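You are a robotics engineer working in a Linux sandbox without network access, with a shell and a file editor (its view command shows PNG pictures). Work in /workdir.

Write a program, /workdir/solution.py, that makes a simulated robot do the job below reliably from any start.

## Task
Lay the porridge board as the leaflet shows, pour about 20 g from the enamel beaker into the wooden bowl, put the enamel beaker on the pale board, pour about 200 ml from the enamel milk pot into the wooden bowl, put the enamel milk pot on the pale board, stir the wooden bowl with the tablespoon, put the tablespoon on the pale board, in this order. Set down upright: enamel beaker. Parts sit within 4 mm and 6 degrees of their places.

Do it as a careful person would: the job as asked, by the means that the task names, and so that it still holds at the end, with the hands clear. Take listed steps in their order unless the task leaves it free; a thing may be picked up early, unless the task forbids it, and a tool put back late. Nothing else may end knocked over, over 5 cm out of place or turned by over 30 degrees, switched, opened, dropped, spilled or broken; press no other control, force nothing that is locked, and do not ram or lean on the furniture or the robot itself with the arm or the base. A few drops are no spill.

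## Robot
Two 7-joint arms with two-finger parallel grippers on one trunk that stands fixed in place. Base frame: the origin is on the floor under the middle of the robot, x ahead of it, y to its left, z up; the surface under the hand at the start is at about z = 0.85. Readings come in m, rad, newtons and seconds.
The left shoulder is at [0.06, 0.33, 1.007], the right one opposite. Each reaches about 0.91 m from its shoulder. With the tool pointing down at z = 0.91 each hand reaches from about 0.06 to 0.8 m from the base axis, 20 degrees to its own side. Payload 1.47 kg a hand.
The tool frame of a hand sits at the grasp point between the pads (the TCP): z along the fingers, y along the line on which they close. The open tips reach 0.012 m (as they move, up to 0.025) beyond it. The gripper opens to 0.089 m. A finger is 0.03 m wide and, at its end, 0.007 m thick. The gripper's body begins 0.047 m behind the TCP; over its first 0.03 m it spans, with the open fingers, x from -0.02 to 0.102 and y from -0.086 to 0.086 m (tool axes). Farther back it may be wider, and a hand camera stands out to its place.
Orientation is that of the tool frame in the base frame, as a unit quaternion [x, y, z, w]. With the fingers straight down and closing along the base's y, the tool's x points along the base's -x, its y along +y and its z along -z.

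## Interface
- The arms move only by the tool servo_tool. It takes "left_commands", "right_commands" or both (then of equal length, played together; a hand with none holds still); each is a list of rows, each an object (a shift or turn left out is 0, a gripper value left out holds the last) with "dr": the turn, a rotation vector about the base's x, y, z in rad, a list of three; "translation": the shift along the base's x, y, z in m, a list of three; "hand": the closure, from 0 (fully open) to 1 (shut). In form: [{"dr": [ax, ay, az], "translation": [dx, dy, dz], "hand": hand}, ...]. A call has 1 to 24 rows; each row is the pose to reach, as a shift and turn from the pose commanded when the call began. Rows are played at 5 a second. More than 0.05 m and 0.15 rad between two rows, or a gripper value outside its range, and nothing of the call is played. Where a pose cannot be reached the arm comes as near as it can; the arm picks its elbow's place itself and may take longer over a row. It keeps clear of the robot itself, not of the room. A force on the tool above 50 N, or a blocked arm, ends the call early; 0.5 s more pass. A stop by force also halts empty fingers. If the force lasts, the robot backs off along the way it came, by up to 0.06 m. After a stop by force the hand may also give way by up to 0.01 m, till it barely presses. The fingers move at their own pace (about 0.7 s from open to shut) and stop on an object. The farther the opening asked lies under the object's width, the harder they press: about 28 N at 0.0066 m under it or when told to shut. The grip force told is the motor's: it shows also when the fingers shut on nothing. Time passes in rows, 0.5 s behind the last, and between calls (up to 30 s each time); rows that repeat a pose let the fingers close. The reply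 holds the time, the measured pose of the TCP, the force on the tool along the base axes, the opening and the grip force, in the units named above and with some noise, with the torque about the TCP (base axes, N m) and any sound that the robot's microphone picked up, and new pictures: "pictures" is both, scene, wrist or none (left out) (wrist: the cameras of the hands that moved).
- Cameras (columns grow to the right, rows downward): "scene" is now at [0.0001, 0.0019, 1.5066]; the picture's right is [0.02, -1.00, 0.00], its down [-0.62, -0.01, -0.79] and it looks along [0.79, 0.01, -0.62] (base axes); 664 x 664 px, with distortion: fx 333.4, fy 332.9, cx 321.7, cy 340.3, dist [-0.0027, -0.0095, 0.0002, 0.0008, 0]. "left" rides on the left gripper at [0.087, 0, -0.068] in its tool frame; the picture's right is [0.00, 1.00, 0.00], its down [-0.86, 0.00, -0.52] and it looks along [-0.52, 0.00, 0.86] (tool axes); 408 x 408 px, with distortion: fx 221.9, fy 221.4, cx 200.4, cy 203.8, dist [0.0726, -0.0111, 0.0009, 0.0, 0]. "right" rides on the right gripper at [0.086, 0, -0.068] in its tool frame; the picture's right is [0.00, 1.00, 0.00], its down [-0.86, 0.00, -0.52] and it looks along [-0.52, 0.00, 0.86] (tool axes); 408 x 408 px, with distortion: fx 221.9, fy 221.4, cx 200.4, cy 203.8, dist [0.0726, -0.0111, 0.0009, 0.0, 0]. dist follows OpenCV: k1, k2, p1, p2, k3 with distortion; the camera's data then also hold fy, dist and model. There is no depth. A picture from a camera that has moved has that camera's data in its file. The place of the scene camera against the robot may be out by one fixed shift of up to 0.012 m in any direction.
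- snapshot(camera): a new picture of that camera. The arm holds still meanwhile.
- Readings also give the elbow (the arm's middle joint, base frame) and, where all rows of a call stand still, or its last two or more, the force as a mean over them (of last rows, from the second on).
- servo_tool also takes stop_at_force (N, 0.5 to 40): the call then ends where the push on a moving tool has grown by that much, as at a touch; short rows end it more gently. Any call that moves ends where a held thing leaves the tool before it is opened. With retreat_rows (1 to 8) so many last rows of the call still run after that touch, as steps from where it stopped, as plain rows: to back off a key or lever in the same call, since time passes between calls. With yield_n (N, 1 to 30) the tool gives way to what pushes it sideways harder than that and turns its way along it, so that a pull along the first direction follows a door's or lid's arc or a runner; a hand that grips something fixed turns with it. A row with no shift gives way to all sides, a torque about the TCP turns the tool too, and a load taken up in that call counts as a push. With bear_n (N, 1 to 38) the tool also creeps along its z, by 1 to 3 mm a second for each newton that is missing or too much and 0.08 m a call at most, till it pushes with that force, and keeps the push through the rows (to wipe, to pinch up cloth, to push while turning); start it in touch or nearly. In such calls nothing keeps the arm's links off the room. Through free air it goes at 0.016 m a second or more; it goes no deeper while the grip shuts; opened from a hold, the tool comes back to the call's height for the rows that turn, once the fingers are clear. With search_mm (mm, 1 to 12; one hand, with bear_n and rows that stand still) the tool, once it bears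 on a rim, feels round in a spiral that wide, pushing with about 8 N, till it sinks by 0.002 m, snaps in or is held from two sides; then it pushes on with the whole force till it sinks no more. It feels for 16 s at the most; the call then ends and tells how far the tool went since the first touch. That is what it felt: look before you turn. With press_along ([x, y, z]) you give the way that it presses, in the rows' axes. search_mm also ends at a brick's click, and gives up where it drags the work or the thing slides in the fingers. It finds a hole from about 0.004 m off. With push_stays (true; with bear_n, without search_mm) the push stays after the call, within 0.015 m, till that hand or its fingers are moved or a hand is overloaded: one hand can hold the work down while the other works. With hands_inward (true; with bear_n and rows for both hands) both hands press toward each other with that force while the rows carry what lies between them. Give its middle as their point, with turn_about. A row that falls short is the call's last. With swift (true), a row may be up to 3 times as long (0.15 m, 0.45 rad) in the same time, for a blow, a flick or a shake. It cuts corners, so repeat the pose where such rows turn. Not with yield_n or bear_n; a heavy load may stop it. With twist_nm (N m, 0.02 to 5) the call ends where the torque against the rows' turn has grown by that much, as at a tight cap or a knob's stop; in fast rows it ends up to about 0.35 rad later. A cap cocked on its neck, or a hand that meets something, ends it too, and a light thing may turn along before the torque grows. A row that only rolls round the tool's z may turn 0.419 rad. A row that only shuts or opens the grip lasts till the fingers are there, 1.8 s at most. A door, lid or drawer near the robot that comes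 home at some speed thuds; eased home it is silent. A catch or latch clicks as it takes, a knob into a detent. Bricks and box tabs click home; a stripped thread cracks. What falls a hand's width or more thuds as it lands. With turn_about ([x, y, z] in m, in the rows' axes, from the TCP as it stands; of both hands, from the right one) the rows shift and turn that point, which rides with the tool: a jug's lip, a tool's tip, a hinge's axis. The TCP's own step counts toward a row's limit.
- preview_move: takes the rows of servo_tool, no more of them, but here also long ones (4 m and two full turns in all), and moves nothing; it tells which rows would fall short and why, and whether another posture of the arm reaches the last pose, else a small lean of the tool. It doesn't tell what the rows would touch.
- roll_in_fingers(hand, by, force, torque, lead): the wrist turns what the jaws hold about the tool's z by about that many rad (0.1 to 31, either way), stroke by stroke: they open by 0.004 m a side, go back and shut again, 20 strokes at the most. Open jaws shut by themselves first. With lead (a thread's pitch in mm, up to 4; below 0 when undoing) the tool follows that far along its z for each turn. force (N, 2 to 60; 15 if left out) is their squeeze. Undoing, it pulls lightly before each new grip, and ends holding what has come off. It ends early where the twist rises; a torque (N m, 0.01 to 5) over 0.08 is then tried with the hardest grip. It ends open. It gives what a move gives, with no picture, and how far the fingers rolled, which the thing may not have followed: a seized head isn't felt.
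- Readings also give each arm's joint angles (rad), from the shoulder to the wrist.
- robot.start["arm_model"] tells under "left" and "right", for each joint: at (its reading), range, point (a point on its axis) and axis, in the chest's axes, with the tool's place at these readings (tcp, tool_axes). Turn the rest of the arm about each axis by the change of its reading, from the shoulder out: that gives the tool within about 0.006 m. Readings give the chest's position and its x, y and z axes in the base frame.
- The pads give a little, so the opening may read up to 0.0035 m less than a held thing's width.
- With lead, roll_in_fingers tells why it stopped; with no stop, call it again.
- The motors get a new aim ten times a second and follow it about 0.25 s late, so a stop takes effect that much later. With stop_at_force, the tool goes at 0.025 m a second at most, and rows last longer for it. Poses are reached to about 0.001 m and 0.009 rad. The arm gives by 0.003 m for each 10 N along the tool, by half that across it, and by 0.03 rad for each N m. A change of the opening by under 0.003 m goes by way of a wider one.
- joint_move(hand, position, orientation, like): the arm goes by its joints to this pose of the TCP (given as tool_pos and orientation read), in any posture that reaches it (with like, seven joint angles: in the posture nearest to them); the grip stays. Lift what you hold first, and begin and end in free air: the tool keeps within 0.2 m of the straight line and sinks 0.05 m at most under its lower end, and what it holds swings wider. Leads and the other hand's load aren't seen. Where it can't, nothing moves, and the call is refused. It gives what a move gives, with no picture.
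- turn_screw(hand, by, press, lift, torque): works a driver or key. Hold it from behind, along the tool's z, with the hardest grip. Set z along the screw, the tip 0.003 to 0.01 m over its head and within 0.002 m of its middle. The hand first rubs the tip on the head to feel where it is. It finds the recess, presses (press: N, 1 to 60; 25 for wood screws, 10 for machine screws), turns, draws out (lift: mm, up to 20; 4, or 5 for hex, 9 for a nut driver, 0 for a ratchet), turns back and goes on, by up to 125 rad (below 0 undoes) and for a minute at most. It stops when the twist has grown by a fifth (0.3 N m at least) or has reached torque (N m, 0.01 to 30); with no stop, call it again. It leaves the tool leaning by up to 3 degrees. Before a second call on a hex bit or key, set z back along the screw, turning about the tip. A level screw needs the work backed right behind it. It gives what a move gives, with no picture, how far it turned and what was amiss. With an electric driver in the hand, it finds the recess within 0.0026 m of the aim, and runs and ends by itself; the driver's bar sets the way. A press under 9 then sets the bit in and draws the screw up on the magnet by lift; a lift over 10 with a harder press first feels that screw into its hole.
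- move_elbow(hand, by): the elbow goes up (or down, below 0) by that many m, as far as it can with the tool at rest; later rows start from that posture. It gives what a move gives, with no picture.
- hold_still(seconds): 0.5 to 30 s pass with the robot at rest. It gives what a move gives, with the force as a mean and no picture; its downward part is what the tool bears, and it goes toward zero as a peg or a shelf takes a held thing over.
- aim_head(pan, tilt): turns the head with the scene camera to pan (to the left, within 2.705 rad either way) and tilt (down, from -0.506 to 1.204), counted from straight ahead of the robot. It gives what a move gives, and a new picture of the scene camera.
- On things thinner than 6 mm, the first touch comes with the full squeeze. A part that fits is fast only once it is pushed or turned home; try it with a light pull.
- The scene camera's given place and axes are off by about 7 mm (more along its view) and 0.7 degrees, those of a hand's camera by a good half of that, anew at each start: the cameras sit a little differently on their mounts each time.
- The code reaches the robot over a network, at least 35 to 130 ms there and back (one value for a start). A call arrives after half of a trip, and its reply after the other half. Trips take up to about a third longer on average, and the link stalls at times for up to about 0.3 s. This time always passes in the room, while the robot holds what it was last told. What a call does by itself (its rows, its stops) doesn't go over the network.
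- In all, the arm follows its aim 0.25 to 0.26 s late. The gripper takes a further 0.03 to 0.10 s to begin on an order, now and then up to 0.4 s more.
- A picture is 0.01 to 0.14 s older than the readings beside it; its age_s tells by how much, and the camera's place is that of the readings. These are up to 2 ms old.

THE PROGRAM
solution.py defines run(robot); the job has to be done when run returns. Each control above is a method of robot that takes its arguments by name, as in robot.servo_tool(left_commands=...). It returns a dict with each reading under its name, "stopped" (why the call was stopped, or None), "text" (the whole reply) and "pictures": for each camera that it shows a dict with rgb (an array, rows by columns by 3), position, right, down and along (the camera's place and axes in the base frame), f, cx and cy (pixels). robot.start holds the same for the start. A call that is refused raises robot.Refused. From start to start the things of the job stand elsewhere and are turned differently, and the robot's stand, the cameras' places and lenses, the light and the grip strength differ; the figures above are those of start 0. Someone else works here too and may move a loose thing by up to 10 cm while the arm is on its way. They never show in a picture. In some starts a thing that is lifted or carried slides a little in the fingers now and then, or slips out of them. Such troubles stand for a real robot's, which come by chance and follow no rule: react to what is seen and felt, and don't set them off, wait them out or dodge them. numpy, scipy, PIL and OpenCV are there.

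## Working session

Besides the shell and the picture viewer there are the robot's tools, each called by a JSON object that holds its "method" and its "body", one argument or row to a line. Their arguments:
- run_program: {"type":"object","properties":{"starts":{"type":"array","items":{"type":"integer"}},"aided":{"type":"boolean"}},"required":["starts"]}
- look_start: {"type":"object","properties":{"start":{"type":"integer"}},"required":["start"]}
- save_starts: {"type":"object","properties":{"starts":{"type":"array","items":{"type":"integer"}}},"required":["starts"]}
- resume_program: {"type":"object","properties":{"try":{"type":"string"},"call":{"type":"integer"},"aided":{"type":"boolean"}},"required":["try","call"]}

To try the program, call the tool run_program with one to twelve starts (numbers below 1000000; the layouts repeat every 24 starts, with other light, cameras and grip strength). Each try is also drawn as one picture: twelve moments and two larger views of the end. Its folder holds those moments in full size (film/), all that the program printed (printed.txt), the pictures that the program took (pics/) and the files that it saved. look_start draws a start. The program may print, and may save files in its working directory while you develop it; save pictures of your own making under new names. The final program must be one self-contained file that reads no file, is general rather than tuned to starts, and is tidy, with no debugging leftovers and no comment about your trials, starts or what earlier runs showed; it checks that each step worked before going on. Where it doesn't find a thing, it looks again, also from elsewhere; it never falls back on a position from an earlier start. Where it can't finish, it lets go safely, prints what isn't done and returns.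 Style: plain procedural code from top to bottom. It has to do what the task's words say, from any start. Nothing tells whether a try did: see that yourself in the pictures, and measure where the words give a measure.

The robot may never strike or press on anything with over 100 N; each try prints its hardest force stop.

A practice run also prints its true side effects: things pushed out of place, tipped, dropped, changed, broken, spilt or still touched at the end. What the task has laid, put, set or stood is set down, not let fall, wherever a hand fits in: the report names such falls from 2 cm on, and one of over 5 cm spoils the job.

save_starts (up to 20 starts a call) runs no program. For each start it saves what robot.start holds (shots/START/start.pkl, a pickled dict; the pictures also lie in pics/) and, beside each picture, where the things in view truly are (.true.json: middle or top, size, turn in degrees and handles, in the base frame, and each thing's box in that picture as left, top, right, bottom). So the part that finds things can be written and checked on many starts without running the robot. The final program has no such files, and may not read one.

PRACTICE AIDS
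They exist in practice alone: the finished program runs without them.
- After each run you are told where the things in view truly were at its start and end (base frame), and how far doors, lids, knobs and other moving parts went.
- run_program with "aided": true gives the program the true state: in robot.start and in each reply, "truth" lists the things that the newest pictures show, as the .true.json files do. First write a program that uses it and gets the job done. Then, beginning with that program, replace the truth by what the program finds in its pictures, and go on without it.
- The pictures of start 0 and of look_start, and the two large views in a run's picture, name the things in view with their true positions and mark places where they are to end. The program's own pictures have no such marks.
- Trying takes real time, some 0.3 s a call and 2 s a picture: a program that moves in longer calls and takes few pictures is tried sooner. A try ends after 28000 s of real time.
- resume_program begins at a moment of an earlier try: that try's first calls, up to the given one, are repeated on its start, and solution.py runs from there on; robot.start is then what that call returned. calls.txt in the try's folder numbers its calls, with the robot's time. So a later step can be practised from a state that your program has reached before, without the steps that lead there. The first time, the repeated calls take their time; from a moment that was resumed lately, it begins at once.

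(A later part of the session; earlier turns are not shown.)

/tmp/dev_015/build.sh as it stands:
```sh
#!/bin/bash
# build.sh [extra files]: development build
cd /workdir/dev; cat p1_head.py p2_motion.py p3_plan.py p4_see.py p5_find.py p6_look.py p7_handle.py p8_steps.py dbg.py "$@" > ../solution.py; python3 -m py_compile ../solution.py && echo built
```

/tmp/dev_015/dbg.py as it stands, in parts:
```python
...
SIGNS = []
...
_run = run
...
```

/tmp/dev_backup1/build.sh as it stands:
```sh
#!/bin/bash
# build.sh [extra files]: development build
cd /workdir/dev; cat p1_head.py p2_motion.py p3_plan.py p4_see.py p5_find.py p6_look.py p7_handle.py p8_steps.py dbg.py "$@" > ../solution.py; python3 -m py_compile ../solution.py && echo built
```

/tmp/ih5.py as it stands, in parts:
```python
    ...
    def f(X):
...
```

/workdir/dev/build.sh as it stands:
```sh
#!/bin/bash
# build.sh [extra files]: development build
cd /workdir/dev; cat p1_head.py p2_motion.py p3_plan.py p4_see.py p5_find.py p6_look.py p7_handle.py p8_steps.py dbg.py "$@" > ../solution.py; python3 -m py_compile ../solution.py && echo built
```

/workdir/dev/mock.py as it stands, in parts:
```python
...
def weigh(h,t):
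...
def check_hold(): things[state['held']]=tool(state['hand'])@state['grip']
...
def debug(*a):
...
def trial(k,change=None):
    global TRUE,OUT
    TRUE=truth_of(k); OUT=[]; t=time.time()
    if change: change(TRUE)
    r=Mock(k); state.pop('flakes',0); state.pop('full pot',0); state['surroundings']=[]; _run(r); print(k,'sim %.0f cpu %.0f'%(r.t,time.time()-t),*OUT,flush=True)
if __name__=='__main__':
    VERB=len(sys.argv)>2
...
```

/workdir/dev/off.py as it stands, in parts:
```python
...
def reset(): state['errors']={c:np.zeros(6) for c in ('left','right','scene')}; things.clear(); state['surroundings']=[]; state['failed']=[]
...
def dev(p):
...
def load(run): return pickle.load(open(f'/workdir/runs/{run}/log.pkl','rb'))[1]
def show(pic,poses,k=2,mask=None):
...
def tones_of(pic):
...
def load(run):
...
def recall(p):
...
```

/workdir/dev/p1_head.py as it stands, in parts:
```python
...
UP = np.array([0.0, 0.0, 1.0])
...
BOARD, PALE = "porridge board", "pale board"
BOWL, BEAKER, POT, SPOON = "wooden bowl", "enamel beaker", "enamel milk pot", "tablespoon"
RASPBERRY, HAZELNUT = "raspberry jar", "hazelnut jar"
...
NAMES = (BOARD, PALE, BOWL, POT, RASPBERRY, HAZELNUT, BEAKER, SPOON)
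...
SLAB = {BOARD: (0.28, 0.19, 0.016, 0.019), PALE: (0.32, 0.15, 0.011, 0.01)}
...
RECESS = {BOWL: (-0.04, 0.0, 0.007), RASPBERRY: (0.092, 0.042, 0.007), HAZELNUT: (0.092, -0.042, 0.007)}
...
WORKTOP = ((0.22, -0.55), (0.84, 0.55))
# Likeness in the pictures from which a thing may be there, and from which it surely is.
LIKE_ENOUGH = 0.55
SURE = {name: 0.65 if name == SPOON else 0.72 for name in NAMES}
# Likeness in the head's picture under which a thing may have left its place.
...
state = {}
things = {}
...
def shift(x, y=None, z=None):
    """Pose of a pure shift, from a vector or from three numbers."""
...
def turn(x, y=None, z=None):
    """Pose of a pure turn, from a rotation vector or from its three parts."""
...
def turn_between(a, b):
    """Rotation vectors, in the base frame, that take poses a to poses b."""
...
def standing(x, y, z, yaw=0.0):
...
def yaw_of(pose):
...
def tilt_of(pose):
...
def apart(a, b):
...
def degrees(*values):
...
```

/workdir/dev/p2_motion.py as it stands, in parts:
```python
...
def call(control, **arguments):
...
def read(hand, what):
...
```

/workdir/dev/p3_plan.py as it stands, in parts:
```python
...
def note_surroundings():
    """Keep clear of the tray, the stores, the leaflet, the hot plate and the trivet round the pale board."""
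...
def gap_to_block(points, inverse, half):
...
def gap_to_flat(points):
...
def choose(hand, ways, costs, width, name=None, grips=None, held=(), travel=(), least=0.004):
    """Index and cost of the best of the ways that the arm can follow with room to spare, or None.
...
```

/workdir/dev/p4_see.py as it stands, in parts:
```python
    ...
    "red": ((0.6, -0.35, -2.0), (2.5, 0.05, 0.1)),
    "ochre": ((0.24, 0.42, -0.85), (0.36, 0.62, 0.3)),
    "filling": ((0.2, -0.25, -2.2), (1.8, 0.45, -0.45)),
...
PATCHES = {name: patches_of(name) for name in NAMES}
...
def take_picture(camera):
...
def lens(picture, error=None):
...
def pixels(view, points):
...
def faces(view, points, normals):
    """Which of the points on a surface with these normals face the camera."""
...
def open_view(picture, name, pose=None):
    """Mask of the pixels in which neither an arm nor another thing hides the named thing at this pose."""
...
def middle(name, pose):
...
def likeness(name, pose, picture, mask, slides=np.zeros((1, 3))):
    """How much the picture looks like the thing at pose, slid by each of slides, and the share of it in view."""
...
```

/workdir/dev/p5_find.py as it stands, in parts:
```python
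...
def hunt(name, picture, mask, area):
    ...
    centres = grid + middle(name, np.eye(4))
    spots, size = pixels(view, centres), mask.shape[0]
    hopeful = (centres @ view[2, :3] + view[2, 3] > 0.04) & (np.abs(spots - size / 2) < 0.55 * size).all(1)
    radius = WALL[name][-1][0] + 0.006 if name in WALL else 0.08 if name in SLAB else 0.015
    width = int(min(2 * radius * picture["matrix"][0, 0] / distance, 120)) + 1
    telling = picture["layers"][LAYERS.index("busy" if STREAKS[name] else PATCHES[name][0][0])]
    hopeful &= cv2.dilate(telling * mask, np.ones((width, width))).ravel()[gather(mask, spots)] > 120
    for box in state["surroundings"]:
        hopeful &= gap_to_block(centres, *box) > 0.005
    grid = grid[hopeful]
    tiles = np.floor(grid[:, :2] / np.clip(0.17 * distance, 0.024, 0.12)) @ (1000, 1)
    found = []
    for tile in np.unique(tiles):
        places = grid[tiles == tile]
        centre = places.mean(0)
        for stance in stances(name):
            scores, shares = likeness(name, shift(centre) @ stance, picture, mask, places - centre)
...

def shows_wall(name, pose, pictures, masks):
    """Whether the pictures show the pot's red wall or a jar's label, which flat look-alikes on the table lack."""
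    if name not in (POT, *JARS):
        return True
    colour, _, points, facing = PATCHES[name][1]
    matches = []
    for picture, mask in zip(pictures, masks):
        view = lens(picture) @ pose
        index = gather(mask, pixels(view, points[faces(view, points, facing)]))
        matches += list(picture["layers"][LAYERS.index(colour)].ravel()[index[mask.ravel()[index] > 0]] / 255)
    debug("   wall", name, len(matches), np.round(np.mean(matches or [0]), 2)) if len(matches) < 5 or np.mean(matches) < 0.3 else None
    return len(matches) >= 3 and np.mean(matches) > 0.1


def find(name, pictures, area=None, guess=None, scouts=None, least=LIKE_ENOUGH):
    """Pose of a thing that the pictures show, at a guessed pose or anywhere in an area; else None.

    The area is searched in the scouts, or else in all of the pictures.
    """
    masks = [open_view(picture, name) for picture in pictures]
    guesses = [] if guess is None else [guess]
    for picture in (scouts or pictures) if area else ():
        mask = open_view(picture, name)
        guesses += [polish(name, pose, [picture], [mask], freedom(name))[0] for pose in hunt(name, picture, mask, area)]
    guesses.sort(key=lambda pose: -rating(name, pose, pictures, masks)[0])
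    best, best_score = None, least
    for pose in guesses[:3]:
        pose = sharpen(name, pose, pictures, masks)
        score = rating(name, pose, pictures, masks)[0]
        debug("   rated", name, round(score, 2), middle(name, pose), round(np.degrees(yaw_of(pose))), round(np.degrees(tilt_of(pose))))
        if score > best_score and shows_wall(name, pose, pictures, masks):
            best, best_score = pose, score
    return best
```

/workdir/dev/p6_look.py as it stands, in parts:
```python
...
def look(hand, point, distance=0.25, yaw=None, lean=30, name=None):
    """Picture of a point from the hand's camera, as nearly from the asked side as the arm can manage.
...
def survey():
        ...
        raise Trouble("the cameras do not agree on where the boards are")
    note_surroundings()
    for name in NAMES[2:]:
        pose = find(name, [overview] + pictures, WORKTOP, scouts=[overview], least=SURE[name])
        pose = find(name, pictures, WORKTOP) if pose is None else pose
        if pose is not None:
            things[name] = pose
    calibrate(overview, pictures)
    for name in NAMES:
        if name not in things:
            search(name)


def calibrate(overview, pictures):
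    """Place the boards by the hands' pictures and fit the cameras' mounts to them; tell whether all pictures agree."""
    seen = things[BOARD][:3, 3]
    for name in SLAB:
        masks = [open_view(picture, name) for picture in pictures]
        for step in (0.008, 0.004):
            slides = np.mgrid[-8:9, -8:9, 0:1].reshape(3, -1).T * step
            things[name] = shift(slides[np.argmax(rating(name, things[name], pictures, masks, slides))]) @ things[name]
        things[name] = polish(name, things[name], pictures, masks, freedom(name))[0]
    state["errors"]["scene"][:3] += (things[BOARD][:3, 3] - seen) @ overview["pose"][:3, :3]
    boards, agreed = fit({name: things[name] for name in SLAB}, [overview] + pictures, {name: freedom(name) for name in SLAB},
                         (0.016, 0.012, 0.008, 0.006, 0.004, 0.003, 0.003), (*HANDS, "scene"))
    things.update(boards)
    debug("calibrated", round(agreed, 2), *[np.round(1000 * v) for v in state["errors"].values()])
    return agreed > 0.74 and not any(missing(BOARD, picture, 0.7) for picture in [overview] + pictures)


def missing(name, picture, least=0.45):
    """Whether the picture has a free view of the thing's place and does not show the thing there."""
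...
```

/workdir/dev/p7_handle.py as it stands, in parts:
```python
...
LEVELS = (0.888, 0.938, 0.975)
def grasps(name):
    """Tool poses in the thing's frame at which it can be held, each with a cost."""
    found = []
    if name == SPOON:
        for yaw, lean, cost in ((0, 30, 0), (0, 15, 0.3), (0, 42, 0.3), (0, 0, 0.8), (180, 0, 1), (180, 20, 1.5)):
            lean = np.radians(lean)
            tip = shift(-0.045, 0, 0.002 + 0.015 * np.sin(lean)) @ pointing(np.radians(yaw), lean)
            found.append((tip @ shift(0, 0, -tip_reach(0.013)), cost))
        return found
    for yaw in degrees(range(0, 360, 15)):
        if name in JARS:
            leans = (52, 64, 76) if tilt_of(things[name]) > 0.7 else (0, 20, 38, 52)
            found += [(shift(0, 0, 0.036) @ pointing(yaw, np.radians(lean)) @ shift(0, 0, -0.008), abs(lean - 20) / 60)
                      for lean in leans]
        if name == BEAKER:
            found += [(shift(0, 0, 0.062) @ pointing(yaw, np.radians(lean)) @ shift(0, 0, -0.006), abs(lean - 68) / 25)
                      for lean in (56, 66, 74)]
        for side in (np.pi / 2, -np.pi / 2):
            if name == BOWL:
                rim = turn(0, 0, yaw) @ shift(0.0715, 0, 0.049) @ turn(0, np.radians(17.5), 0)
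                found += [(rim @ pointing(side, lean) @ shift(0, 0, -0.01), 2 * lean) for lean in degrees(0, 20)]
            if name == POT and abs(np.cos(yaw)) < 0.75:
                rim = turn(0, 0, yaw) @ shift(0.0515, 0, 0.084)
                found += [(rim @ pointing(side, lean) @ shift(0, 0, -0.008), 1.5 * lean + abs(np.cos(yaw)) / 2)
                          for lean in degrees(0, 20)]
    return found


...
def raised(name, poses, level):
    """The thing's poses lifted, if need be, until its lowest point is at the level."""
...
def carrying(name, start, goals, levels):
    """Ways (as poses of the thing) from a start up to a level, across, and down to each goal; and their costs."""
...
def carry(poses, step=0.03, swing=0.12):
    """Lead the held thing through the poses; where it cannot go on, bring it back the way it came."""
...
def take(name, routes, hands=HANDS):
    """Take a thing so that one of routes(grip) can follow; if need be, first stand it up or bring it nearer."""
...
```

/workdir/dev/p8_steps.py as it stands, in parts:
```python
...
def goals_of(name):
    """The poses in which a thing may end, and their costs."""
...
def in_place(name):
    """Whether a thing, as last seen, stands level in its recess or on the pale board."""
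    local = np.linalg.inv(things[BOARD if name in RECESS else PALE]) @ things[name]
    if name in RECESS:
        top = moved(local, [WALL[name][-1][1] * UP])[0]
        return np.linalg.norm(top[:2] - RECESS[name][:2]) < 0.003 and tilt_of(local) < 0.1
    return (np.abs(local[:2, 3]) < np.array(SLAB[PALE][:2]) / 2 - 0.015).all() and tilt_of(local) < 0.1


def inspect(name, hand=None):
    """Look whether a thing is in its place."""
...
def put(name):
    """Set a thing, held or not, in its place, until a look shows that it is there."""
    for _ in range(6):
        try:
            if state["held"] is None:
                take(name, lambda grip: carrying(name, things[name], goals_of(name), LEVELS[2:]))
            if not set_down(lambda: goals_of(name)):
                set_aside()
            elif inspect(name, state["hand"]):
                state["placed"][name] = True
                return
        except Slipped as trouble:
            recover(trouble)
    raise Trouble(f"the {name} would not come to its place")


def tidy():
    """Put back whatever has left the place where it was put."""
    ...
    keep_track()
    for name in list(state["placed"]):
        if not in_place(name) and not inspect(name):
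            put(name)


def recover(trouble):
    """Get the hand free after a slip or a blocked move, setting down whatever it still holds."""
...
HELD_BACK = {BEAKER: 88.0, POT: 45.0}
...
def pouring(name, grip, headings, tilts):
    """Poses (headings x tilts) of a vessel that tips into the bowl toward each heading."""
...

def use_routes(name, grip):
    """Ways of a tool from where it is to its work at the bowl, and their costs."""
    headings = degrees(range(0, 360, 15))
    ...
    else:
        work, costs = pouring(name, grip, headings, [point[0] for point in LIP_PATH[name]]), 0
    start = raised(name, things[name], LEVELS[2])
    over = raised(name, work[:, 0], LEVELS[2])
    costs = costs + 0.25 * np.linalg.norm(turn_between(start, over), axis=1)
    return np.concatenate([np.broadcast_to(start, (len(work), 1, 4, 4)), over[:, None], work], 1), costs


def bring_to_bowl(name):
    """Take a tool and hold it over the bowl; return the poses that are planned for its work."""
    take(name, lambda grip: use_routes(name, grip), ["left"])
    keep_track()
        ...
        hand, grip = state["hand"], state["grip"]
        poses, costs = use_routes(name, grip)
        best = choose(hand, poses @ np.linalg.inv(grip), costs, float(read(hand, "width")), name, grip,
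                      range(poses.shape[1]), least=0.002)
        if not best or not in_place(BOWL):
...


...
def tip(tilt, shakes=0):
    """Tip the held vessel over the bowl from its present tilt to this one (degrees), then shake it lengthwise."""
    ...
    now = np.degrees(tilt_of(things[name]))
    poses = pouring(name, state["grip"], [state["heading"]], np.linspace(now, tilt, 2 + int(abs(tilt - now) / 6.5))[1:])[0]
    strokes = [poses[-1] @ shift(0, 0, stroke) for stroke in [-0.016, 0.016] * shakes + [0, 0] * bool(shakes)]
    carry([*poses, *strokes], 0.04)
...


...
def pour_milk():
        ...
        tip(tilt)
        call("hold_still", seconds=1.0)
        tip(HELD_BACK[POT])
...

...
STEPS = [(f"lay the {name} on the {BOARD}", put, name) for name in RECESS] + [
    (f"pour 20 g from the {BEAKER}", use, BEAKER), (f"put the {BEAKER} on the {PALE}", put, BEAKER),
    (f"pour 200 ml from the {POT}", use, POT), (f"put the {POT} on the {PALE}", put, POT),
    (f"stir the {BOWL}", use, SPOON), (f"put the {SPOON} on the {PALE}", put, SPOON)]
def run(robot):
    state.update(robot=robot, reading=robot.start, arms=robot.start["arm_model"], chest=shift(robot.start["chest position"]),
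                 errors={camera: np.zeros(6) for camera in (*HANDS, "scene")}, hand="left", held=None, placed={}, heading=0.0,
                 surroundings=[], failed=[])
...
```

```bash
cd /workdir; grep -n "there?\|calibrated\|picture" runs/016_start3/printed.txt | cut -c1-150 | head -24; cat > /tmp/t1.py <<'E'
exec(open('/workdir/dev/off.py').read())
P=load('016_start3')
recall(P[13]); S=pickle.load(open('/workdir/runs/016_start3/saves.pkl','rb'))
pics=[dev(p) for p in P[:13]]
reset(); 
for n in SLAB: things[n]=find(n,[pics[0]],WORKTOP)
note_surroundings(); print(calibrate(pics[0],pics[1:]))
ims=[]
for i,p in enumerate(pics):
    s=likeness(BOARD,things[BOARD],p,open_view(p,BOARD,things[BOARD])); print(i,s,[(round(float(np.where(f,m,0.4).mean()),2)) for m,f,w in SIGNS])
    if s[0][0]<0.8 and s[1][0]>0.5: ims.append(show(p,{BOARD:things[BOARD]},1))
cv2.imwrite('/tmp/m0.png',np.hstack([cv2.resize(i,(408,408)) for i in ims])[...,::-1])
E
python3 /tmp/t1.py | cut -c1-160 | tail -22
```

```text
1:{'stopped': None, 'text': 'every row is in reach', 'every row is in reach': '', 'pictures': {}}
2:{'stopped': None, 'text': "left hand would fall short: row 4, 5 (row 4: the arm would meet the robot's body; short by 0.0 m and 1.518 rad; another p
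3:['stopped', 'text', 'taken', 'truth', 'pictures']
4:[4 7|17]    picture 0 scene 4 find_boards
12:[6 17|35]    picture 1 left 6 look
14:[8 19|40]    picture 2 left 8 look
16:[10 21|44]    picture 3 left 10 look
18:[12 25|49]    picture 4 left 12 look
20:[14 27|54]    picture 5 left 14 look
22:[16 30|60]    picture 6 left 16 look
25:[20 36|70]    picture 7 right 20 look
27:[22 39|74]    picture 8 right 22 look
29:[24 41|79]    picture 9 right 24 look
31:[26 44|85]    picture 10 right 26 look
33:[28 47|90]    picture 11 right 28 look
35:[30 50|94]    picture 12 right 30 look
37:[32 52|104] calibrated 0.89 [ -3.  -2.   1.   1. -10.  -4.] [ 1.  0.  4. -4. -1.  3.] [ 2. -3. -4.  0. -4.  5.]
38:[32 52|104]    there? porridge board left 0.79 0.67
39:[32 52|104]    there? porridge board right 0.62 0.97
40:[34 55|112]    picture 13 scene 34 find_boards
48:[36 66|140]    picture 14 left 36 look
50:[38 69|145]    picture 15 left 38 look
52:[40 71|149]    picture 16 left 40 look
54:[42 74|153]    picture 17 left 42 look
[0 0|8]    rated porridge board 0.95 [ 0.464  -0.0188  0.858 ] 85 0
[0 0|8]    rated porridge board 0.55 [0.6157 0.547  0.858 ] 2 0
[0 0|9]    rated pale board 0.88 [0.7089 0.2304 0.858 ] 91 0
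[0 0|9]    rated pale board 0.78 [0.7085 0.2578 0.858 ] 91 0
[0 0|9]    rated pale board 0.78 [0.7084 0.2577 0.858 ] 91 0
[0 0|10] calibrated 0.89 [ -3.  -2.   1.   1. -10.  -4.] [ 1.  0.  4. -4. -1.  3.] [ 2. -3. -4.  0. -4.  5.]
[0 0|10]    there? porridge board left 0.79 0.67
[0 0|10]    there? porridge board right 0.62 0.97
False
0 (array([0.9634], dtype=float32), array([1.])) [0.92, 1.0, 0.99, 0.9, 0.95, 1.0, 1.0]
1 (array([0.9567], dtype=float32), array([0.9597])) [0.93, 0.94, 0.99, 1.0, 0.94, 1.0, 1.0]
2 (array([0.9735], dtype=float32), array([1.])) [0.94, 1.0, 0.99, 1.0, 0.95, 1.0, 1.0]
3 (array([0.9767], dtype=float32), array([1.])) [0.94, 1.0, 0.96, 1.0, 0.97, 1.0, 1.0]
4 (array([0.7925], dtype=float32), array([0.6663])) [0.69, 0.72, 0.95, 0.99, 0.7, 1.0, 1.0]
5 (array([0.4648], dtype=float32), array([0.0788])) [0.46, 0.46, 0.4, 0.4, 0.46, 0.4, 0.4]
6 (array([0.4976], dtype=float32), array([0.1348])) [0.55, 0.55, 0.4, 0.4, 0.47, 0.4, 0.4]
7 (array([0.6235], dtype=float32), array([0.9737])) [0.92, 0.98, 0.99, 0.99, 0.66, 0.83, 0.0]
8 (array([0.9372], dtype=float32), array([0.993])) [0.96, 0.98, 0.99, 0.99, 0.93, 1.0, 0.72]
9 (array([0.9774], dtype=float32), array([1.])) [0.94, 1.0, 0.99, 1.0, 0.96, 1.0, 1.0]
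10 (array([0.5751], dtype=float32), array([0.5656])) [0.74, 0.74, 0.53, 0.99, 0.66, 0.4, 0.09]
11 (array([0.4372], dtype=float32), array([0.0525])) [0.44, 0.44, 0.4, 0.4, 0.39, 0.4, 0.4]
12 (array([0.4457], dtype=float32), array([0.2118])) [0.49, 0.59, 0.4, 0.4, 0.32, 0.4, 0.4]
```

View /tmp/m0.png

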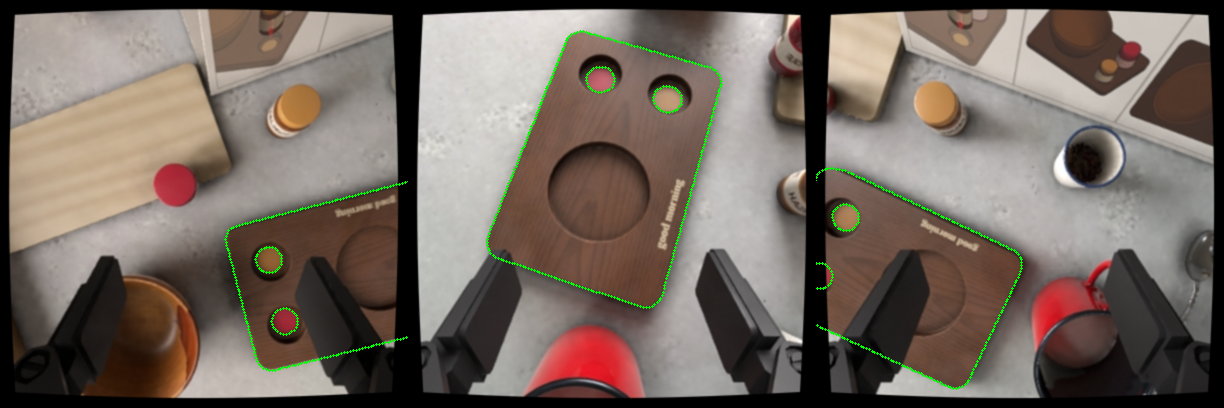

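```bash
cd /workdir; cat > /tmp/t2.py <<'E'
exec(open('/workdir/dev/off.py').read())
P=load('015_start8'); ims=[]
for i,p in enumerate(P):
    if p['held'] is None and HAZELNUT in p['things'] and tilt_of(p['things'][HAZELNUT])>1 and p['cam']!='scene' and 104<p['call']<125:
        q=recall(p); T=things[HAZELNUT]; m=open_view(q,HAZELNUT)
        s=likeness(HAZELNUT,T,q,m); print(i,p['tag'],s,[(round(float(np.where(f,m_,0.4).mean()),2),w) for m_,f,w in SIGNS])
        im=show(q,{},3); c=(pixels(lens(q),middle(HAZELNUT,T))*3).astype(int); ims.append(cv2.getRectSubPix(im,(300,300),(float(c[0]),float(c[1]))))
        to=tones_of(q); v=lens(q)@T
        for col,w,pts,fac in PATCHES[HAZELNUT]:
            sh=faces(v,pts,fac); sp=pixels(v,pts[sh]).astype(int)
            if len(sp): print('     ',col,np.median(to[sp[:,1],sp[:,0]],0))
cv2.imwrite('/tmp/m0.png',np.hstack(ims[:5])[...,::-1])
E
python3 /tmp/t2.py | cut -c1-200 | tail -32
```

```text
42 107 look (array([0.7253], dtype=float32), array([1.])) [(0.85, 1.0), (1.0, 1.0), (1.0, 0.3), (0.56, 0.3), (0.73, 0.3), (0.43, 1.5), (0.95, 1), (0.6, 0.5)]
      ochre [ 0.2466  0.2945 -0.1436]
      cream [0.0294 0.0571 0.1887]
      filling [ 0.2672  0.1714 -0.5274]
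43 109 look (array([0.8282], dtype=float32), array([1.])) [(0.85, 1.0), (1.0, 1.0), (0.95, 0.3), (0.66, 0.3), (0.64, 0.3), (0.65, 1.5), (0.93, 1), (0.97, 0.5)]
      ochre [ 0.2458  0.4509 -0.0482]
      cream [0.0213 0.0563 0.299 ]
      filling [ 0.3791  0.3204 -0.5518]
44 111 look (array([0.7672], dtype=float32), array([1.])) [(0.85, 1.0), (1.0, 1.0), (0.73, 0.3), (0.85, 0.3), (0.43, 0.3), (0.53, 1.5), (0.97, 1), (0.8, 0.5)]
      ochre [ 0.2915  0.4586 -0.3153]
      cream [0.0375 0.0728 0.1174]
      filling [ 0.307   0.2496 -0.6439]
45 113 grasp (array([0.7875], dtype=float32), array([1.])) [(0.84, 1.0), (1.0, 1.0), (0.87, 0.3), (0.61, 0.3), (0.98, 0.3), (0.47, 0.3), (0.65, 1.5), (0.99, 1), (0.54, 0.5)]
      ochre [ 0.2959  0.4093 -0.6171]
      cream [ 0.0547  0.1015 -0.1188]
      filling [ 0.2055  0.2185 -0.3515]
46 116 look (array([0.7283], dtype=float32), array([1.])) [(0.87, 1.0), (1.0, 1.0), (1.0, 0.3), (0.49, 0.3), (0.68, 0.3), (0.43, 1.5), (0.96, 1), (0.68, 0.5)]
      ochre [ 0.2825  0.341  -0.1434]
      cream [0.0318 0.0619 0.1309]
      filling [ 0.2189  0.1882 -0.5274]
47 118 look (array([0.7855], dtype=float32), array([1.])) [(0.81, 1.0), (1.0, 1.0), (0.88, 0.3), (0.59, 0.3), (0.39, 0.3), (0.61, 1.5), (0.94, 1), (0.98, 0.5)]
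      ochre [ 0.2426  0.4693 -0.045 ]
      cream [0.0209 0.0548 0.307 ]
      filling [ 0.3618  0.3102 -0.5403]
48 120 look (array([0.5853], dtype=float32), array([1.])) [(0.73, 1.0), (1.0, 1.0), (0.78, 0.3), (0.37, 0.3), (0.75, 0.3), (0.1, 0.3), (0.28, 1.5), (1.0, 1), (0.62, 0.5)]
      ochre [ 0.2567  0.3026 -0.4921]
      cream [ 0.052   0.1046 -0.0735]
      filling [ 0.2523  0.2908 -0.5001]
```

View /tmp/m0.png

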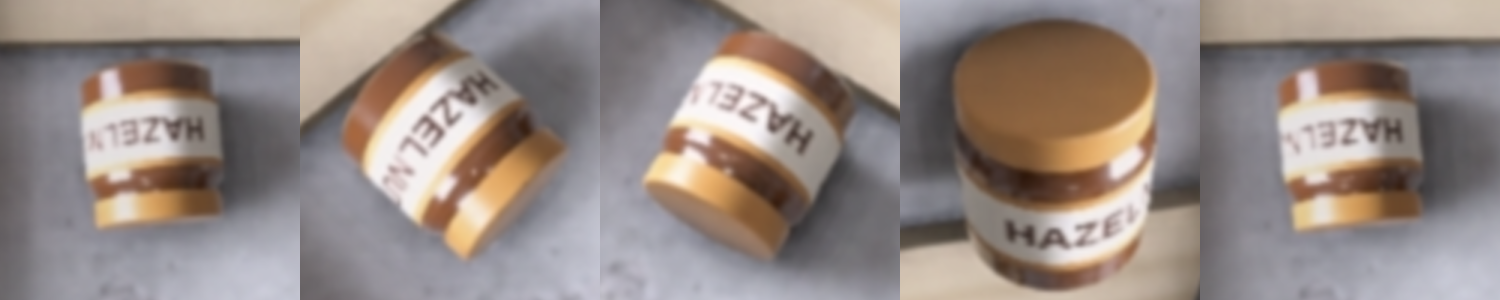

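```bash
cd /workdir; cp -r dev /tmp/dev_016; python3 - <<'E'
import re
def sub(f,a,b,n=1):
    s=open(f).read(); assert s.count(a)>=1,(f,a); open(f,'w').write(s.replace(a,b) if n==0 else s.replace(a,b,n))
sub('dev/p5_find.py','''def shows_wall(name, pose, pictures, masks):
    """Whether the pictures show the pot's red wall or a jar's label, which flat look-alikes on the table lack."""''','''def stands_out(name, pose, pictures, masks):
    """Whether this is no flat look-alike: the pot's red wall or a jar's label shows, if it is in view at all.

    Near the disc of its own colour in the recess, a jar counts only with its label in view.
    """''')
sub('dev/p5_find.py','''    return len(matches) >= 3 and np.mean(matches) > 0.1
''','''    if len(matches) >= 3:
        return np.mean(matches) > 0.1
    return name == POT or apart(pose, things[BOARD] @ shift(RECESS[name])) > 0.06
''')
sub('dev/p5_find.py','''        if score > best_score and shows_wall(name, pose, pictures, masks):''','''        if score > max(best_score, LIKE_LYING * (tilt_of(pose) > 0.7)) and stands_out(name, pose, pictures, masks):''')
sub('dev/p5_find.py','''        hopeful &= gap_to_block(centres, *box) > 0.005''','''        hopeful &= gap_to_block(grid + 0.01 * UP, *box) > 0.005''')
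sub('dev/p1_head.py','''# Likeness in the pictures from which a thing may be there, and from which it surely is.
LIKE_ENOUGH = 0.55
''','''# Likeness in the pictures from which a thing may be there (more for a lying jar), and from which it surely is.
LIKE_ENOUGH, LIKE_LYING = 0.55, 0.63
''')
sub('dev/p4_see.py','''"ochre": ((0.24, 0.42, -0.85)''','''"ochre": ((0.22, 0.35, -0.85)''')
sub('dev/p6_look.py','missing(BOARD, picture, 0.7)','missing(BOARD, picture, 0.55)')
sub('dev/p7_handle.py','shift(0.0715, 0, 0.049)','shift(0.0694, 0, 0.049)')
sub('dev/p8_steps.py','''        return np.linalg.norm(top[:2] - RECESS[name][:2]) < 0.003 and tilt_of(local) < 0.1''','''        limit = 0.0037 if name in state["placed"] else 0.003
        return np.linalg.norm(top[:2] - RECESS[name][:2]) < limit and tilt_of(local) < 0.1''')
sub('dev/p8_steps.py','''    """Set a thing, held or not, in its place, until a look shows that it is there."""
''','''    """Set a thing, held or not, in its place, until a look shows that it is there."""
    state["placed"].discard(name)
''')
sub('dev/p8_steps.py','state["placed"][name] = True','state["placed"].add(name)')
sub('dev/p8_steps.py','''    for name in list(state["placed"]):
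        if not in_place(name) and not inspect(name):''','''    for name in NAMES:
        if name in state["placed"] and not in_place(name) and not inspect(name):''')
sub('dev/p8_steps.py','placed={}','placed=set()')
sub('dev/p8_steps.py','''def use_routes(name, grip):
    """Ways of a tool from where it is to its work at the bowl, and their costs."""''','''def use_routes(name, grip, levels):
    """Ways of a tool from where it is, at one of the levels, to its work at the bowl; and their costs."""''')
sub('dev/p8_steps.py','''    start = raised(name, things[name], LEVELS[2])
    over = raised(name, work[:, 0], LEVELS[2])
    costs = costs + 0.25 * np.linalg.norm(turn_between(start, over), axis=1)
    return np.concatenate([np.broadcast_to(start, (len(work), 1, 4, 4)), over[:, None], work], 1), costs
''','''    ways, costs = carrying(name, things[name], (work[:, 0], costs), levels)
    return np.concatenate([ways, np.tile(work[:, 1:], (len(levels), 1, 1, 1))], 1), costs
''')
sub('dev/p8_steps.py','lambda grip: use_routes(name, grip), ["left"])','lambda grip: use_routes(name, grip, LEVELS[2:]), ["left"])')
sub('dev/p8_steps.py','''        poses, costs = use_routes(name, grip)
''','''        poses, costs = use_routes(name, grip, LEVELS)
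''')
sub('dev/p8_steps.py','range(poses.shape[1]), least=0.002)','range(poses.shape[1]), travel=[1], least=0.002)')
sub('dev/p8_steps.py','''    poses = pouring(name, state["grip"], [state["heading"]], np.linspace(now, tilt, 2 + int(abs(tilt - now) / 6.5))[1:])[0]
''','''    stride = 1.3 if name == POT and tilt > HELD_BACK[POT] else 6.5
    poses = pouring(name, state["grip"], [state["heading"]], np.linspace(now, tilt, 2 + int(abs(tilt - now) / stride))[1:])[0]
''')
E
cat > dev/x_dump.py <<'E'
_put = put
def put(name):
    if name == BEAKER and DUMP:
        hand, grip = state["hand"], state["grip"]
        debug("STEP", "dump")
        debug("beaker now", weigh(hand, 120))
        for x, y in ((0.42, 0.33), (0.4, -0.12), (0.33, 0.2), (0.35, 0.35), (0.45, -0.25)):
            if gap_to_flat(np.array([[x, y, 0.86]]))[0] < 0.009: continue
            things[BOWL] = standing(x, y, 0.92)
            poses, costs = use_routes(BEAKER, grip, LEVELS[2:])
            best = choose(hand, poses @ np.linalg.inv(grip), costs, 0.054, BEAKER, grip, range(poses.shape[1]), least=0.002)
            if best: break
        carry(poses[best[0], :3], 0.025, 0.1)
        state["heading"] = np.arctan2(*poses[best[0], -1, 1::-1, 2])
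        for t in (120, 135):
            try: tip(t, 6)
            except Slipped: debug("could not tip fully", np.degrees(tilt_of(things[BEAKER])))
        call("hold_still", seconds=2); take_picture(hand)
        raise SystemError("dumped")
    _put(name)
DUMP = True
def main(robot):
    STEPS[:] = [STEPS[0], STEPS[3], ("dump", put, BEAKER)]
    _run(robot)
E
grep -n "LIP_PATH\b" dev/*.py | head; sed -i 's/    r=Mock(k); state.pop/    r=Mock(k); state.pop/' dev/mock.py; timeout 300 python3 dev/mock.py "[0,9]"
```

```text
dev/p8_steps.py:84:        if holding() and name in LIP_PATH and tilt_of(things[name]) > 0.6:
dev/p8_steps.py:105:LIP_PATH = {
dev/p8_steps.py:124:    angles, aheads, heights = np.transpose(LIP_PATH[name])
dev/p8_steps.py:145:        work, costs = pouring(name, grip, headings, [point[0] for point in LIP_PATH[name]]), 0
dev/x_nopour.py:1:LIP_PATH = {BEAKER: ((0, -0.01, 0.17), (60, -0.01, 0.122), (90, -0.012, 0.086), (112, -0.005, 0.086)),
0 sim 389 cpu 45 | Gl0.4/31 Pl0.1/46 | Gl0.8/28 Pl0.7/28 | Gl2.4/21 Pl1.6/21 | Gl2.1/20 | Pl1.2/43 (0,35) | Gl3.0/15 | Pl0.6/29 (100,5) | Gr3.5/18 Pr2.0/25 Gl3.1/13 | Pl2.4/31 Gl2.7/16 Pl3.1/11 (-50,-45)
9 sim 389 cpu 68 | Gl0.6/56 Pl0.2/56 | Gl4.0/6 Pl3.0/3 | Gl1.5/20 Pl1.4/20 | Gl2.5/19 | Pl1.6/43 (0,35) | Gr1.8/47 Pr1.7/45 Gl2.7/15 | Pl2.0/30 (100,5) | Gr4.2/20 Pr3.1/35 Gl4.1/12 | Pl3.7/3 (-40,-45)
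```

```bash
cd /workdir; cat > dev/x_dump.py <<'E'
def dump_bowl():
    debug("STEP", "dump")
    look("left", things[BOWL][:3, 3], 0.2)
    take(BOWL, lambda grip: carrying(BOWL, things[BOWL], goals_of(BOWL), LEVELS[2:]))
    hand, grip = state["hand"], state["grip"]
    start = raised(BOWL, things[BOWL], 1.0)
    ways, costs = [], []
    for x, y in ((0.27, 0.5), (0.3, 0.42), (0.27, -0.5)):
        for yaw in degrees(range(-90, 91, 30)):
            for az in degrees(range(0, 360, 30)):
                spin = turn(0, 0, yaw_of(start) + yaw)
                ways.append([start] + [shift(x, y, 1.04) @ turn(np.array([np.cos(az), np.sin(az), 0]) * a) @ spin for a in degrees(0, 45, 90, 125)])
                costs.append(abs(yaw) / 3 + (y < 0.45))
    ways = np.array(ways)
    best = choose(hand, ways @ np.linalg.inv(grip), costs, 0.007, BOWL, grip, range(5), least=0.002)
    if best:
        way = ways[best[0]]
        carry(way)
        carry([shift(0, 0, s) @ way[-1] for s in [0.018, -0.018] * 6 + [0, 0, 0]], 0.04)
        take_picture(hand)
        carry(way[-2::-1])
    else: debug("NO DUMP")
    check_hold()
_put = put
def put(name):
    _put(name)
    if name == BEAKER and "dumped" not in state:
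        state["dumped"] = True
        try: dump_bowl()
        except Slipped as trouble: recover(trouble)
        _put(BOWL)
def main(robot):
    _run(robot)
    look("left", things[BOWL][:3, 3], 0.3)
E
cat > /tmp/t3.py <<'E'
import sys; sys.argv=['x']
src=open('/workdir/dev/mock.py').read().replace("if __name__=='__main__':","if 0:")
exec(src); exec(open('/workdir/dev/x_dump.py').read())
_d=debug
def debug(*a):
    if a[0]=="NO DUMP": OUT.append("NODUMP")
    _d(*a)
STEPS[:]=[(t,{'put':put,'use':use}[f.__name__],n) for t,f,n in STEPS[:5]]
for k in (0,3,11,17): trial(k)
E
python3 /tmp/t3.py; cat >> dev/x_dump.py <<'E'
STEPS[:] = [(t, {"put": put, "use": use}[f.__name__], n) for t, f, n in STEPS]
E
dev/build.sh x_dump.py
```

```text
0 sim 260 cpu 29 | Gl0.4/31 Pl0.1/46 | Gl0.8/28 Pl0.7/28 | Gl2.4/21 Pl1.6/21 | Gl2.1/20 | Pl1.2/43 (0,35) | Gl0.3/46 Pl0.6/42
3 sim 214 cpu 22 | Gl0.5/27 Pl0.2/38 | Gl1.0/40 Pl0.2/27 | Gl1.4/13 Pl1.5/13 | Gl2.8/20 | Pl1.4/43 (0,35)
11 sim 213 cpu 21 | Gl0.5/24 Pl0.1/34 | Gl4.9/6 Pl2.1/13 | Gl1.4/20 Pl1.3/20 | Gl3.0/20 | Pl1.5/43 (0,35)
17 sim 216 cpu 21 | Gl0.7/30 Pl0.2/30 | Gl1.6/28 Pl0.9/28 | Gl1.7/24 Pl1.5/24 | Gl2.2/20 | Pl1.2/43 (0,35)
built
```

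{"method": "run_program", "body": {
  "starts": [2,3,4,6,7,8,9,11,12,13,14,15],
  "aided": true
}}

```text
start 2: the program ran to its end; ended at 2215 s after 623 calls; force stops 0; side effects: spilled 18 ml or g; something was spilt; picture: runs/017_start2/film.png
truly, at the start (base frame, m): porridge board middle [0.528, 0.002, 0.858], turned -92.0 degrees; wooden bowl middle [0.546, 0.244, 0.882], turned -91.0 degrees; raspberry jar middle [0.692, -0.014, 0.876], turned 137.0 degrees; hazelnut jar middle [0.781, 0.179, 0.887], turned 27.0 degrees; enamel beaker middle [0.654, -0.303, 0.893], turned 95.0 degrees; pale board top [0.72, 0.185, 0.861], turned -90.0 degrees; enamel milk pot middle [0.451, -0.251, 0.9], turned -153.0 degrees; tablespoon middle [0.507, -0.414, 0.859], turned 17.0 degrees
truly, at the end (base frame, m): porridge board middle [0.528, 0.002, 0.858], turned -92.0 degrees; wooden bowl middle [0.529, 0.043, 0.889], turned -91.0 degrees; raspberry jar middle [0.567, -0.092, 0.883], turned 120.0 degrees; hazelnut jar middle [0.482, -0.088, 0.883], turned 26.0 degrees; enamel beaker middle [0.763, 0.17, 0.904], turned 93.0 degrees; pale board top [0.72, 0.185, 0.861], turned -90.0 degrees; enamel milk pot middle [0.704, 0.067, 0.911], turned -89.0 degrees; tablespoon middle [0.705, 0.256, 0.87], turned 60.0 degrees; pale board middle [0.72, 0.185, 0.855], turned -90.0 degrees
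truly, parts that move: left hot plate heat dial turns from 210 (shut) to 0 (open) degrees: 210 at the start, 210 to 210 on the way, 210 at the end; kitchen scale tare button slides from 0 (shut) to 2 (open) mm: -0 at the start, -0 to -0 on the way, -0 at the end
 0.43
[499 2186|4407]    width 0.0170 | err mm [-0.4 -0.6  1.2] yaw 60/60 tilt 0.1/1
[500 2186|4409]    picture 174 scene 500 keep_track
[500 2186|4409]    there? pale board scene 0.70 0.53
[500 2186|4409]    there? enamel milk pot scene 0.72 0.91
[500 2186|4409]    there? enamel beaker scene 0.50 0.53
[503 2192|4417]    stopped: servo_tool stopped in row 7 (left hand): the force on the tool changed by as much as was asked; the commanded pose now lies on the row's line, as far along as the tool got
[503 2192|4417] move ended left stopped in row 7 (left hand): the force on the tool changed by as much as was asked; the commanded pose now lies on the row's line, as far along as the tool got 0.023422980965339638 [-0.115  0.623  0.513  1.497 -0.618  1.107  1.644] 
[503 2192|4417] lowered tablespoon -0.0002 [ 0.0002 -0.0015] True
[505 2195|4422] chose left None cost 0.22 room 0.034 arm 0.224 margin 1.02 jerk 0.18 reach 0.421 own 0.34 of 38
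[507 2198|4426]    picture 175 left 507 look
[507 2198|4427]    rated tablespoon 0.8 [0.7023 0.2462 0.869 ] 58 0
[507 2198|4427] in place? tablespoon True [0.0594 0.0176 0.011 ] | err mm [-2.7 -9.8  0.5] yaw 58/60 tilt 0.0/0 | err mm [0.5 1.2 0. ] yaw -92/-92 tilt 0.0/0
[507 2198|4427] chose left None cost 0.08 room 0.085 arm 0.230 margin 0.75 jerk 0.10 reach 0.344 own 0.25 of 41
[509 2201|4431]    picture 176 left 509 look
[509 2201|4431]    rated wooden bowl 0.97 [0.5286 0.045  0.8885] -2 0
[509 2201|4432] chose left None cost 0.15 room 0.082 arm 0.242 margin 0.70 jerk 0.14 reach 0.339 own 0.26 of 35
[511 2204|4436]    picture 177 left 511 look
[511 2204|4437] chose left None cost 0.77 room 0.079 arm 0.250 margin 0.60 jerk 0.21 reach 0.363 own 0.15 of 30
[513 2208|4441]    picture 178 left 513 look
[513 2208|4442]    rated wooden bowl 0.91 [0.5285 0.045  0.8885] -2 0
[513 2208|4442] located wooden bowl | err mm [-0.5  2.  -0.5] yaw -2/-91 tilt 0.0/0
[513 2208|4442] in place? wooden bowl True [-0.0422 -0.0015  0.007 ] | err mm [-0.5  2.  -0.5] yaw -2/-91 tilt 0.0/0 | err mm [ 0.4  0.8 -0. ] yaw -92/-92 tilt 0.0/0
[513 2208|4443] chose left None cost 1.82 room 0.115 arm 0.297 margin 0.87 jerk 0.02 reach 0.401 own 0.14 of 36
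[516 2211|4448]    picture 179 scene 516 keep_track
[516 2211|4448]    there? enamel milk pot scene 0.74 0.91
[516 2211|4450] chose left None cost 0.13 room 0.115 arm 0.299 margin 0.72 jerk 0.09 reach 0.349 own 0.20 of 41
[518 2215|4454]    picture 180 left 518 look
wall 4454.074922800064 cpu 138.878862281

start 3: the program ran to its end; ended at 1286 s after 459 calls; force stops 0; side effects: flake beaker tipped; picture: runs/017_start3/film.png
truly, at the start (base frame, m): porridge board middle [0.466, -0.017, 0.858], turned 85.0 degrees; wooden bowl middle [0.498, 0.254, 0.882], turned -90.0 degrees; raspberry jar middle [0.646, 0.149, 0.887], turned 119.0 degrees; hazelnut jar middle [0.682, -0.009, 0.876], turned -94.0 degrees; enamel beaker middle [0.677, -0.18, 0.893], turned -58.0 degrees; pale board top [0.715, 0.236, 0.861], turned -90.0 degrees; enamel milk pot middle [0.517, -0.245, 0.9], turned 1.0 degrees; tablespoon middle [0.564, -0.376, 0.859], turned 4.0 degrees
truly, at the end (base frame, m): porridge board middle [0.466, -0.017, 0.858], turned 85.0 degrees; wooden bowl middle [0.463, -0.056, 0.889], turned -94.0 degrees; raspberry jar middle [0.432, 0.079, 0.883], turned 113.0 degrees; hazelnut jar middle [0.516, 0.07, 0.883], turned -115.0 degrees; enamel beaker middle [0.484, -0.043, 0.912], turned 89.0 degrees; enamel milk pot middle [0.517, -0.245, 0.9], turned 1.0 degrees; tablespoon middle [0.564, -0.376, 0.859], turned 4.0 degrees; pale board middle [0.715, 0.236, 0.855], turned -90.0 degrees
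truly, parts that move: left hot plate heat dial turns from 210 (shut) to 0 (open) degrees: 210 at the start, 210 to 210 on the way, 210 at the end
768]    rated enamel beaker 0.3 [ 0.4663 -0.0522  0.9083] -41 0
[374 1266|2768]    rated enamel beaker 0.41 [ 0.6229 -0.4161  0.8922] 0 0
[374 1266|2768]    rated enamel beaker 0.42 [ 0.6356 -0.2479  0.8923] 0 0
[374 1266|2768]    rated enamel beaker 0.39 [ 0.6384 -0.2922  0.8922] 0 0
[374 1266|2770] chose right None cost 0.09 room 0.107 arm 0.247 margin 0.51 jerk 0.11 reach 0.400 own 0.21 of 41
[376 1269|2774]    picture 129 right 376 look
[376 1269|2774]    rated enamel beaker 0.3 [ 0.4663 -0.0522  0.9083] -41 0
[376 1269|2775]    rated enamel beaker 0.44 [ 0.5328 -0.2824  0.8922] 0 0
[376 1269|2775]    rated enamel beaker 0.32 [ 0.7341 -0.1619  0.8922] 0 0
[376 1269|2775]    rated enamel beaker 0.32 [ 0.535  -0.1559  0.9083] 0 0
[376 1269|2776] chose right None cost 1.87 room 0.110 arm 0.246 margin 0.63 jerk 0.13 reach 0.397 own 0.21 of 36
[378 1273|2781] chose left None cost 0.08 room 0.181 arm 0.276 margin 0.47 jerk 0.08 reach 0.269 own 0.20 of 37
[380 1275|2785]    picture 130 left 380 look
[380 1275|2785]    rated enamel beaker 0.3 [ 0.4663 -0.0522  0.9083] -41 0
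[380 1275|2785]    rated enamel beaker 0.35 [0.6129 0.1699 0.8922] 0 0
[380 1275|2785]    rated enamel beaker 0.36 [0.5107 0.1437 0.8923] 0 0
[380 1275|2785]    rated enamel beaker 0.35 [0.6242 0.3634 0.8922] 0 0
[380 1275|2787] chose left None cost 0.09 room 0.144 arm 0.294 margin 0.50 jerk 0.10 reach 0.400 own 0.21 of 41
[382 1278|2791]    picture 131 left 382 look
[382 1278|2791]    rated enamel beaker 0.3 [ 0.4663 -0.0522  0.9083] -41 0
[382 1278|2792]    rated enamel beaker 0.39 [0.8359 0.3386 0.8922] 0 0
[382 1278|2792]    rated enamel beaker 0.38 [0.5199 0.1412 0.8922] 0 0
[382 1278|2792]    rated enamel beaker 0.39 [0.8318 0.4026 0.8922] 0 0
Stopped: the enamel beaker is nowhere to be seen.
[382 1278|2792] recover the enamel beaker is nowhere to be seen
[382 1278|2793] chose left None cost 1.87 room 0.143 arm 0.294 margin 0.64 jerk 0.13 reach 0.399 own 0.21 of 36
Not done: pour 20 g from the enamel beaker.
Not done: put the enamel beaker on the pale board.
Not done: pour 200 ml from the enamel milk pot.
Not done: put the enamel milk pot on the pale board.
Not done: stir the wooden bowl.
Not done: put the tablespoon on the pale board.
Not done: check that everything is still in its place.
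[384 1282|2798] chose left None cost 0.15 room 0.105 arm 0.292 margin 0.71 jerk 0.10 reach 0.356 own 0.21 of 42
[386 1286|2804]    picture 132 left 386 look
wall 2804.5573513507843 cpu 91.667188188

start 4: the program ran to its end; ended at 2570 s after 686 calls; force stops 0; side effects: spilled 18 ml or g; something was spilt; picture: runs/017_start4/film.png
truly, at the start (base frame, m): porridge board middle [0.498, 0.066, 0.858], turned -82.0 degrees; wooden bowl middle [0.503, 0.364, 0.882], turned -5.0 degrees; raspberry jar middle [0.742, 0.288, 0.887], turned -144.0 degrees; hazelnut jar middle [0.715, 0.17, 0.887], turned -166.0 degrees; enamel beaker middle [0.679, -0.06, 0.893], turned -72.0 degrees; pale board top [0.72, 0.285, 0.861], turned -90.0 degrees; enamel milk pot middle [0.58, -0.202, 0.9], turned -178.0 degrees; tablespoon middle [0.613, -0.312, 0.859], turned -9.0 degrees
truly, at the end (base frame, m): porridge board middle [0.501, 0.065, 0.858], turned -83.0 degrees; wooden bowl middle [0.496, 0.104, 0.889], turned -4.0 degrees; raspberry jar middle [0.553, -0.021, 0.883], turned -150.0 degrees; hazelnut jar middle [0.472, -0.03, 0.883], turned -82.0 degrees; enamel beaker middle [0.767, 0.289, 0.904], turned -41.0 degrees; pale board top [0.72, 0.285, 0.861], turned -90.0 degrees; enamel milk pot middle [0.723, 0.167, 0.911], turned -91.0 degrees; tablespoon middle [0.674, 0.337, 0.87], turned -90.0 degrees; pale board middle [0.72, 0.285, 0.855], turned -90.0 degrees; trivet middle [0.605, -0.475, 0.859], turned -86.0 degrees
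truly, parts that move: left hot plate heat dial turns from 210 (shut) to 0 (open) degrees: 210 at the start, 210 to 210 on the way, 210 at the end; right hot plate heat dial turns from 210 (shut) to 0 (open) degrees: 210 at the start, 210 to 210 on the way, 210 at the end; kitchen scale tare button slides from 0 (shut) to 2 (open) mm: -0 at the start, -0 to -0 on the way, -0 at the end
ld
[543 2543|4745] hold tablespoon best 1.5 0.0025 0.44 still 0.43
[543 2543|4745]    width 0.0160 | err mm [ 0.1 -1.2 -1.5] yaw -90/-90 tilt 0.1/0
[544 2543|4748]    picture 185 scene 544 keep_track
[544 2543|4748]    there? enamel beaker scene 0.40 0.60
[547 2549|4757]    stopped: servo_tool stopped in row 8 (left hand): the force on the tool changed by as much as was asked; the commanded pose now lies on the row's line, as far along as the tool got
[547 2549|4757] move ended left stopped in row 8 (left hand): the force on the tool changed by as much as was asked; the commanded pose now lies on the row's line, as far along as the tool got 0.02322156942367949 [-0.826  0.92   0.773  1.272  0.129  1.311 -1.845] 
[547 2549|4757] lowered tablespoon -0.0009 [0.0002 0.0007] True
[549 2552|4762] chose left None cost 0.26 room 0.071 arm 0.206 margin 0.91 jerk 0.20 reach 0.390 own 0.28 of 39
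[551 2556|4767]    picture 186 left 551 look
[551 2556|4767]    rated tablespoon 0.83 [0.6705 0.336  0.869 ] -88 0
[551 2556|4767] in place? tablespoon True [0.0507 0.0484 0.011 ] | err mm [-3.5 -1.   0.5] yaw -88/-90 tilt 0.0/0 | err mm [-0.5 -0.1 -0. ] yaw -83/-83 tilt 0.0/0
[551 2556|4768] chose left None cost 0.10 room 0.085 arm 0.240 margin 0.62 jerk 0.14 reach 0.298 own 0.18 of 42
[553 2558|4773]    picture 187 left 553 look
[553 2558|4773]    rated wooden bowl 0.97 [0.4938 0.1052 0.8885] 7 0
[553 2558|4774] chose left None cost 0.13 room 0.082 arm 0.274 margin 0.55 jerk 0.11 reach 0.295 own 0.19 of 37
[555 2560|4777]    picture 188 left 555 look
[555 2560|4778] chose left None cost 1.11 room 0.077 arm 0.215 margin 0.32 jerk 0.14 reach 0.206 own 0.17 of 35
[557 2563|4783]    picture 189 left 557 look
[557 2563|4783]    rated wooden bowl 0.9 [0.4939 0.1053 0.8885] 7 0
[557 2563|4783] located wooden bowl | err mm [-2.1  1.3 -0.5] yaw 7/-4 tilt 0.0/0
[557 2563|4783] in place? wooden bowl True [-0.0406 -0.0014  0.007 ] | err mm [-2.1  1.3 -0.5] yaw 7/-4 tilt 0.0/0 | err mm [-0.7  0.2 -0. ] yaw -83/-83 tilt 0.0/0
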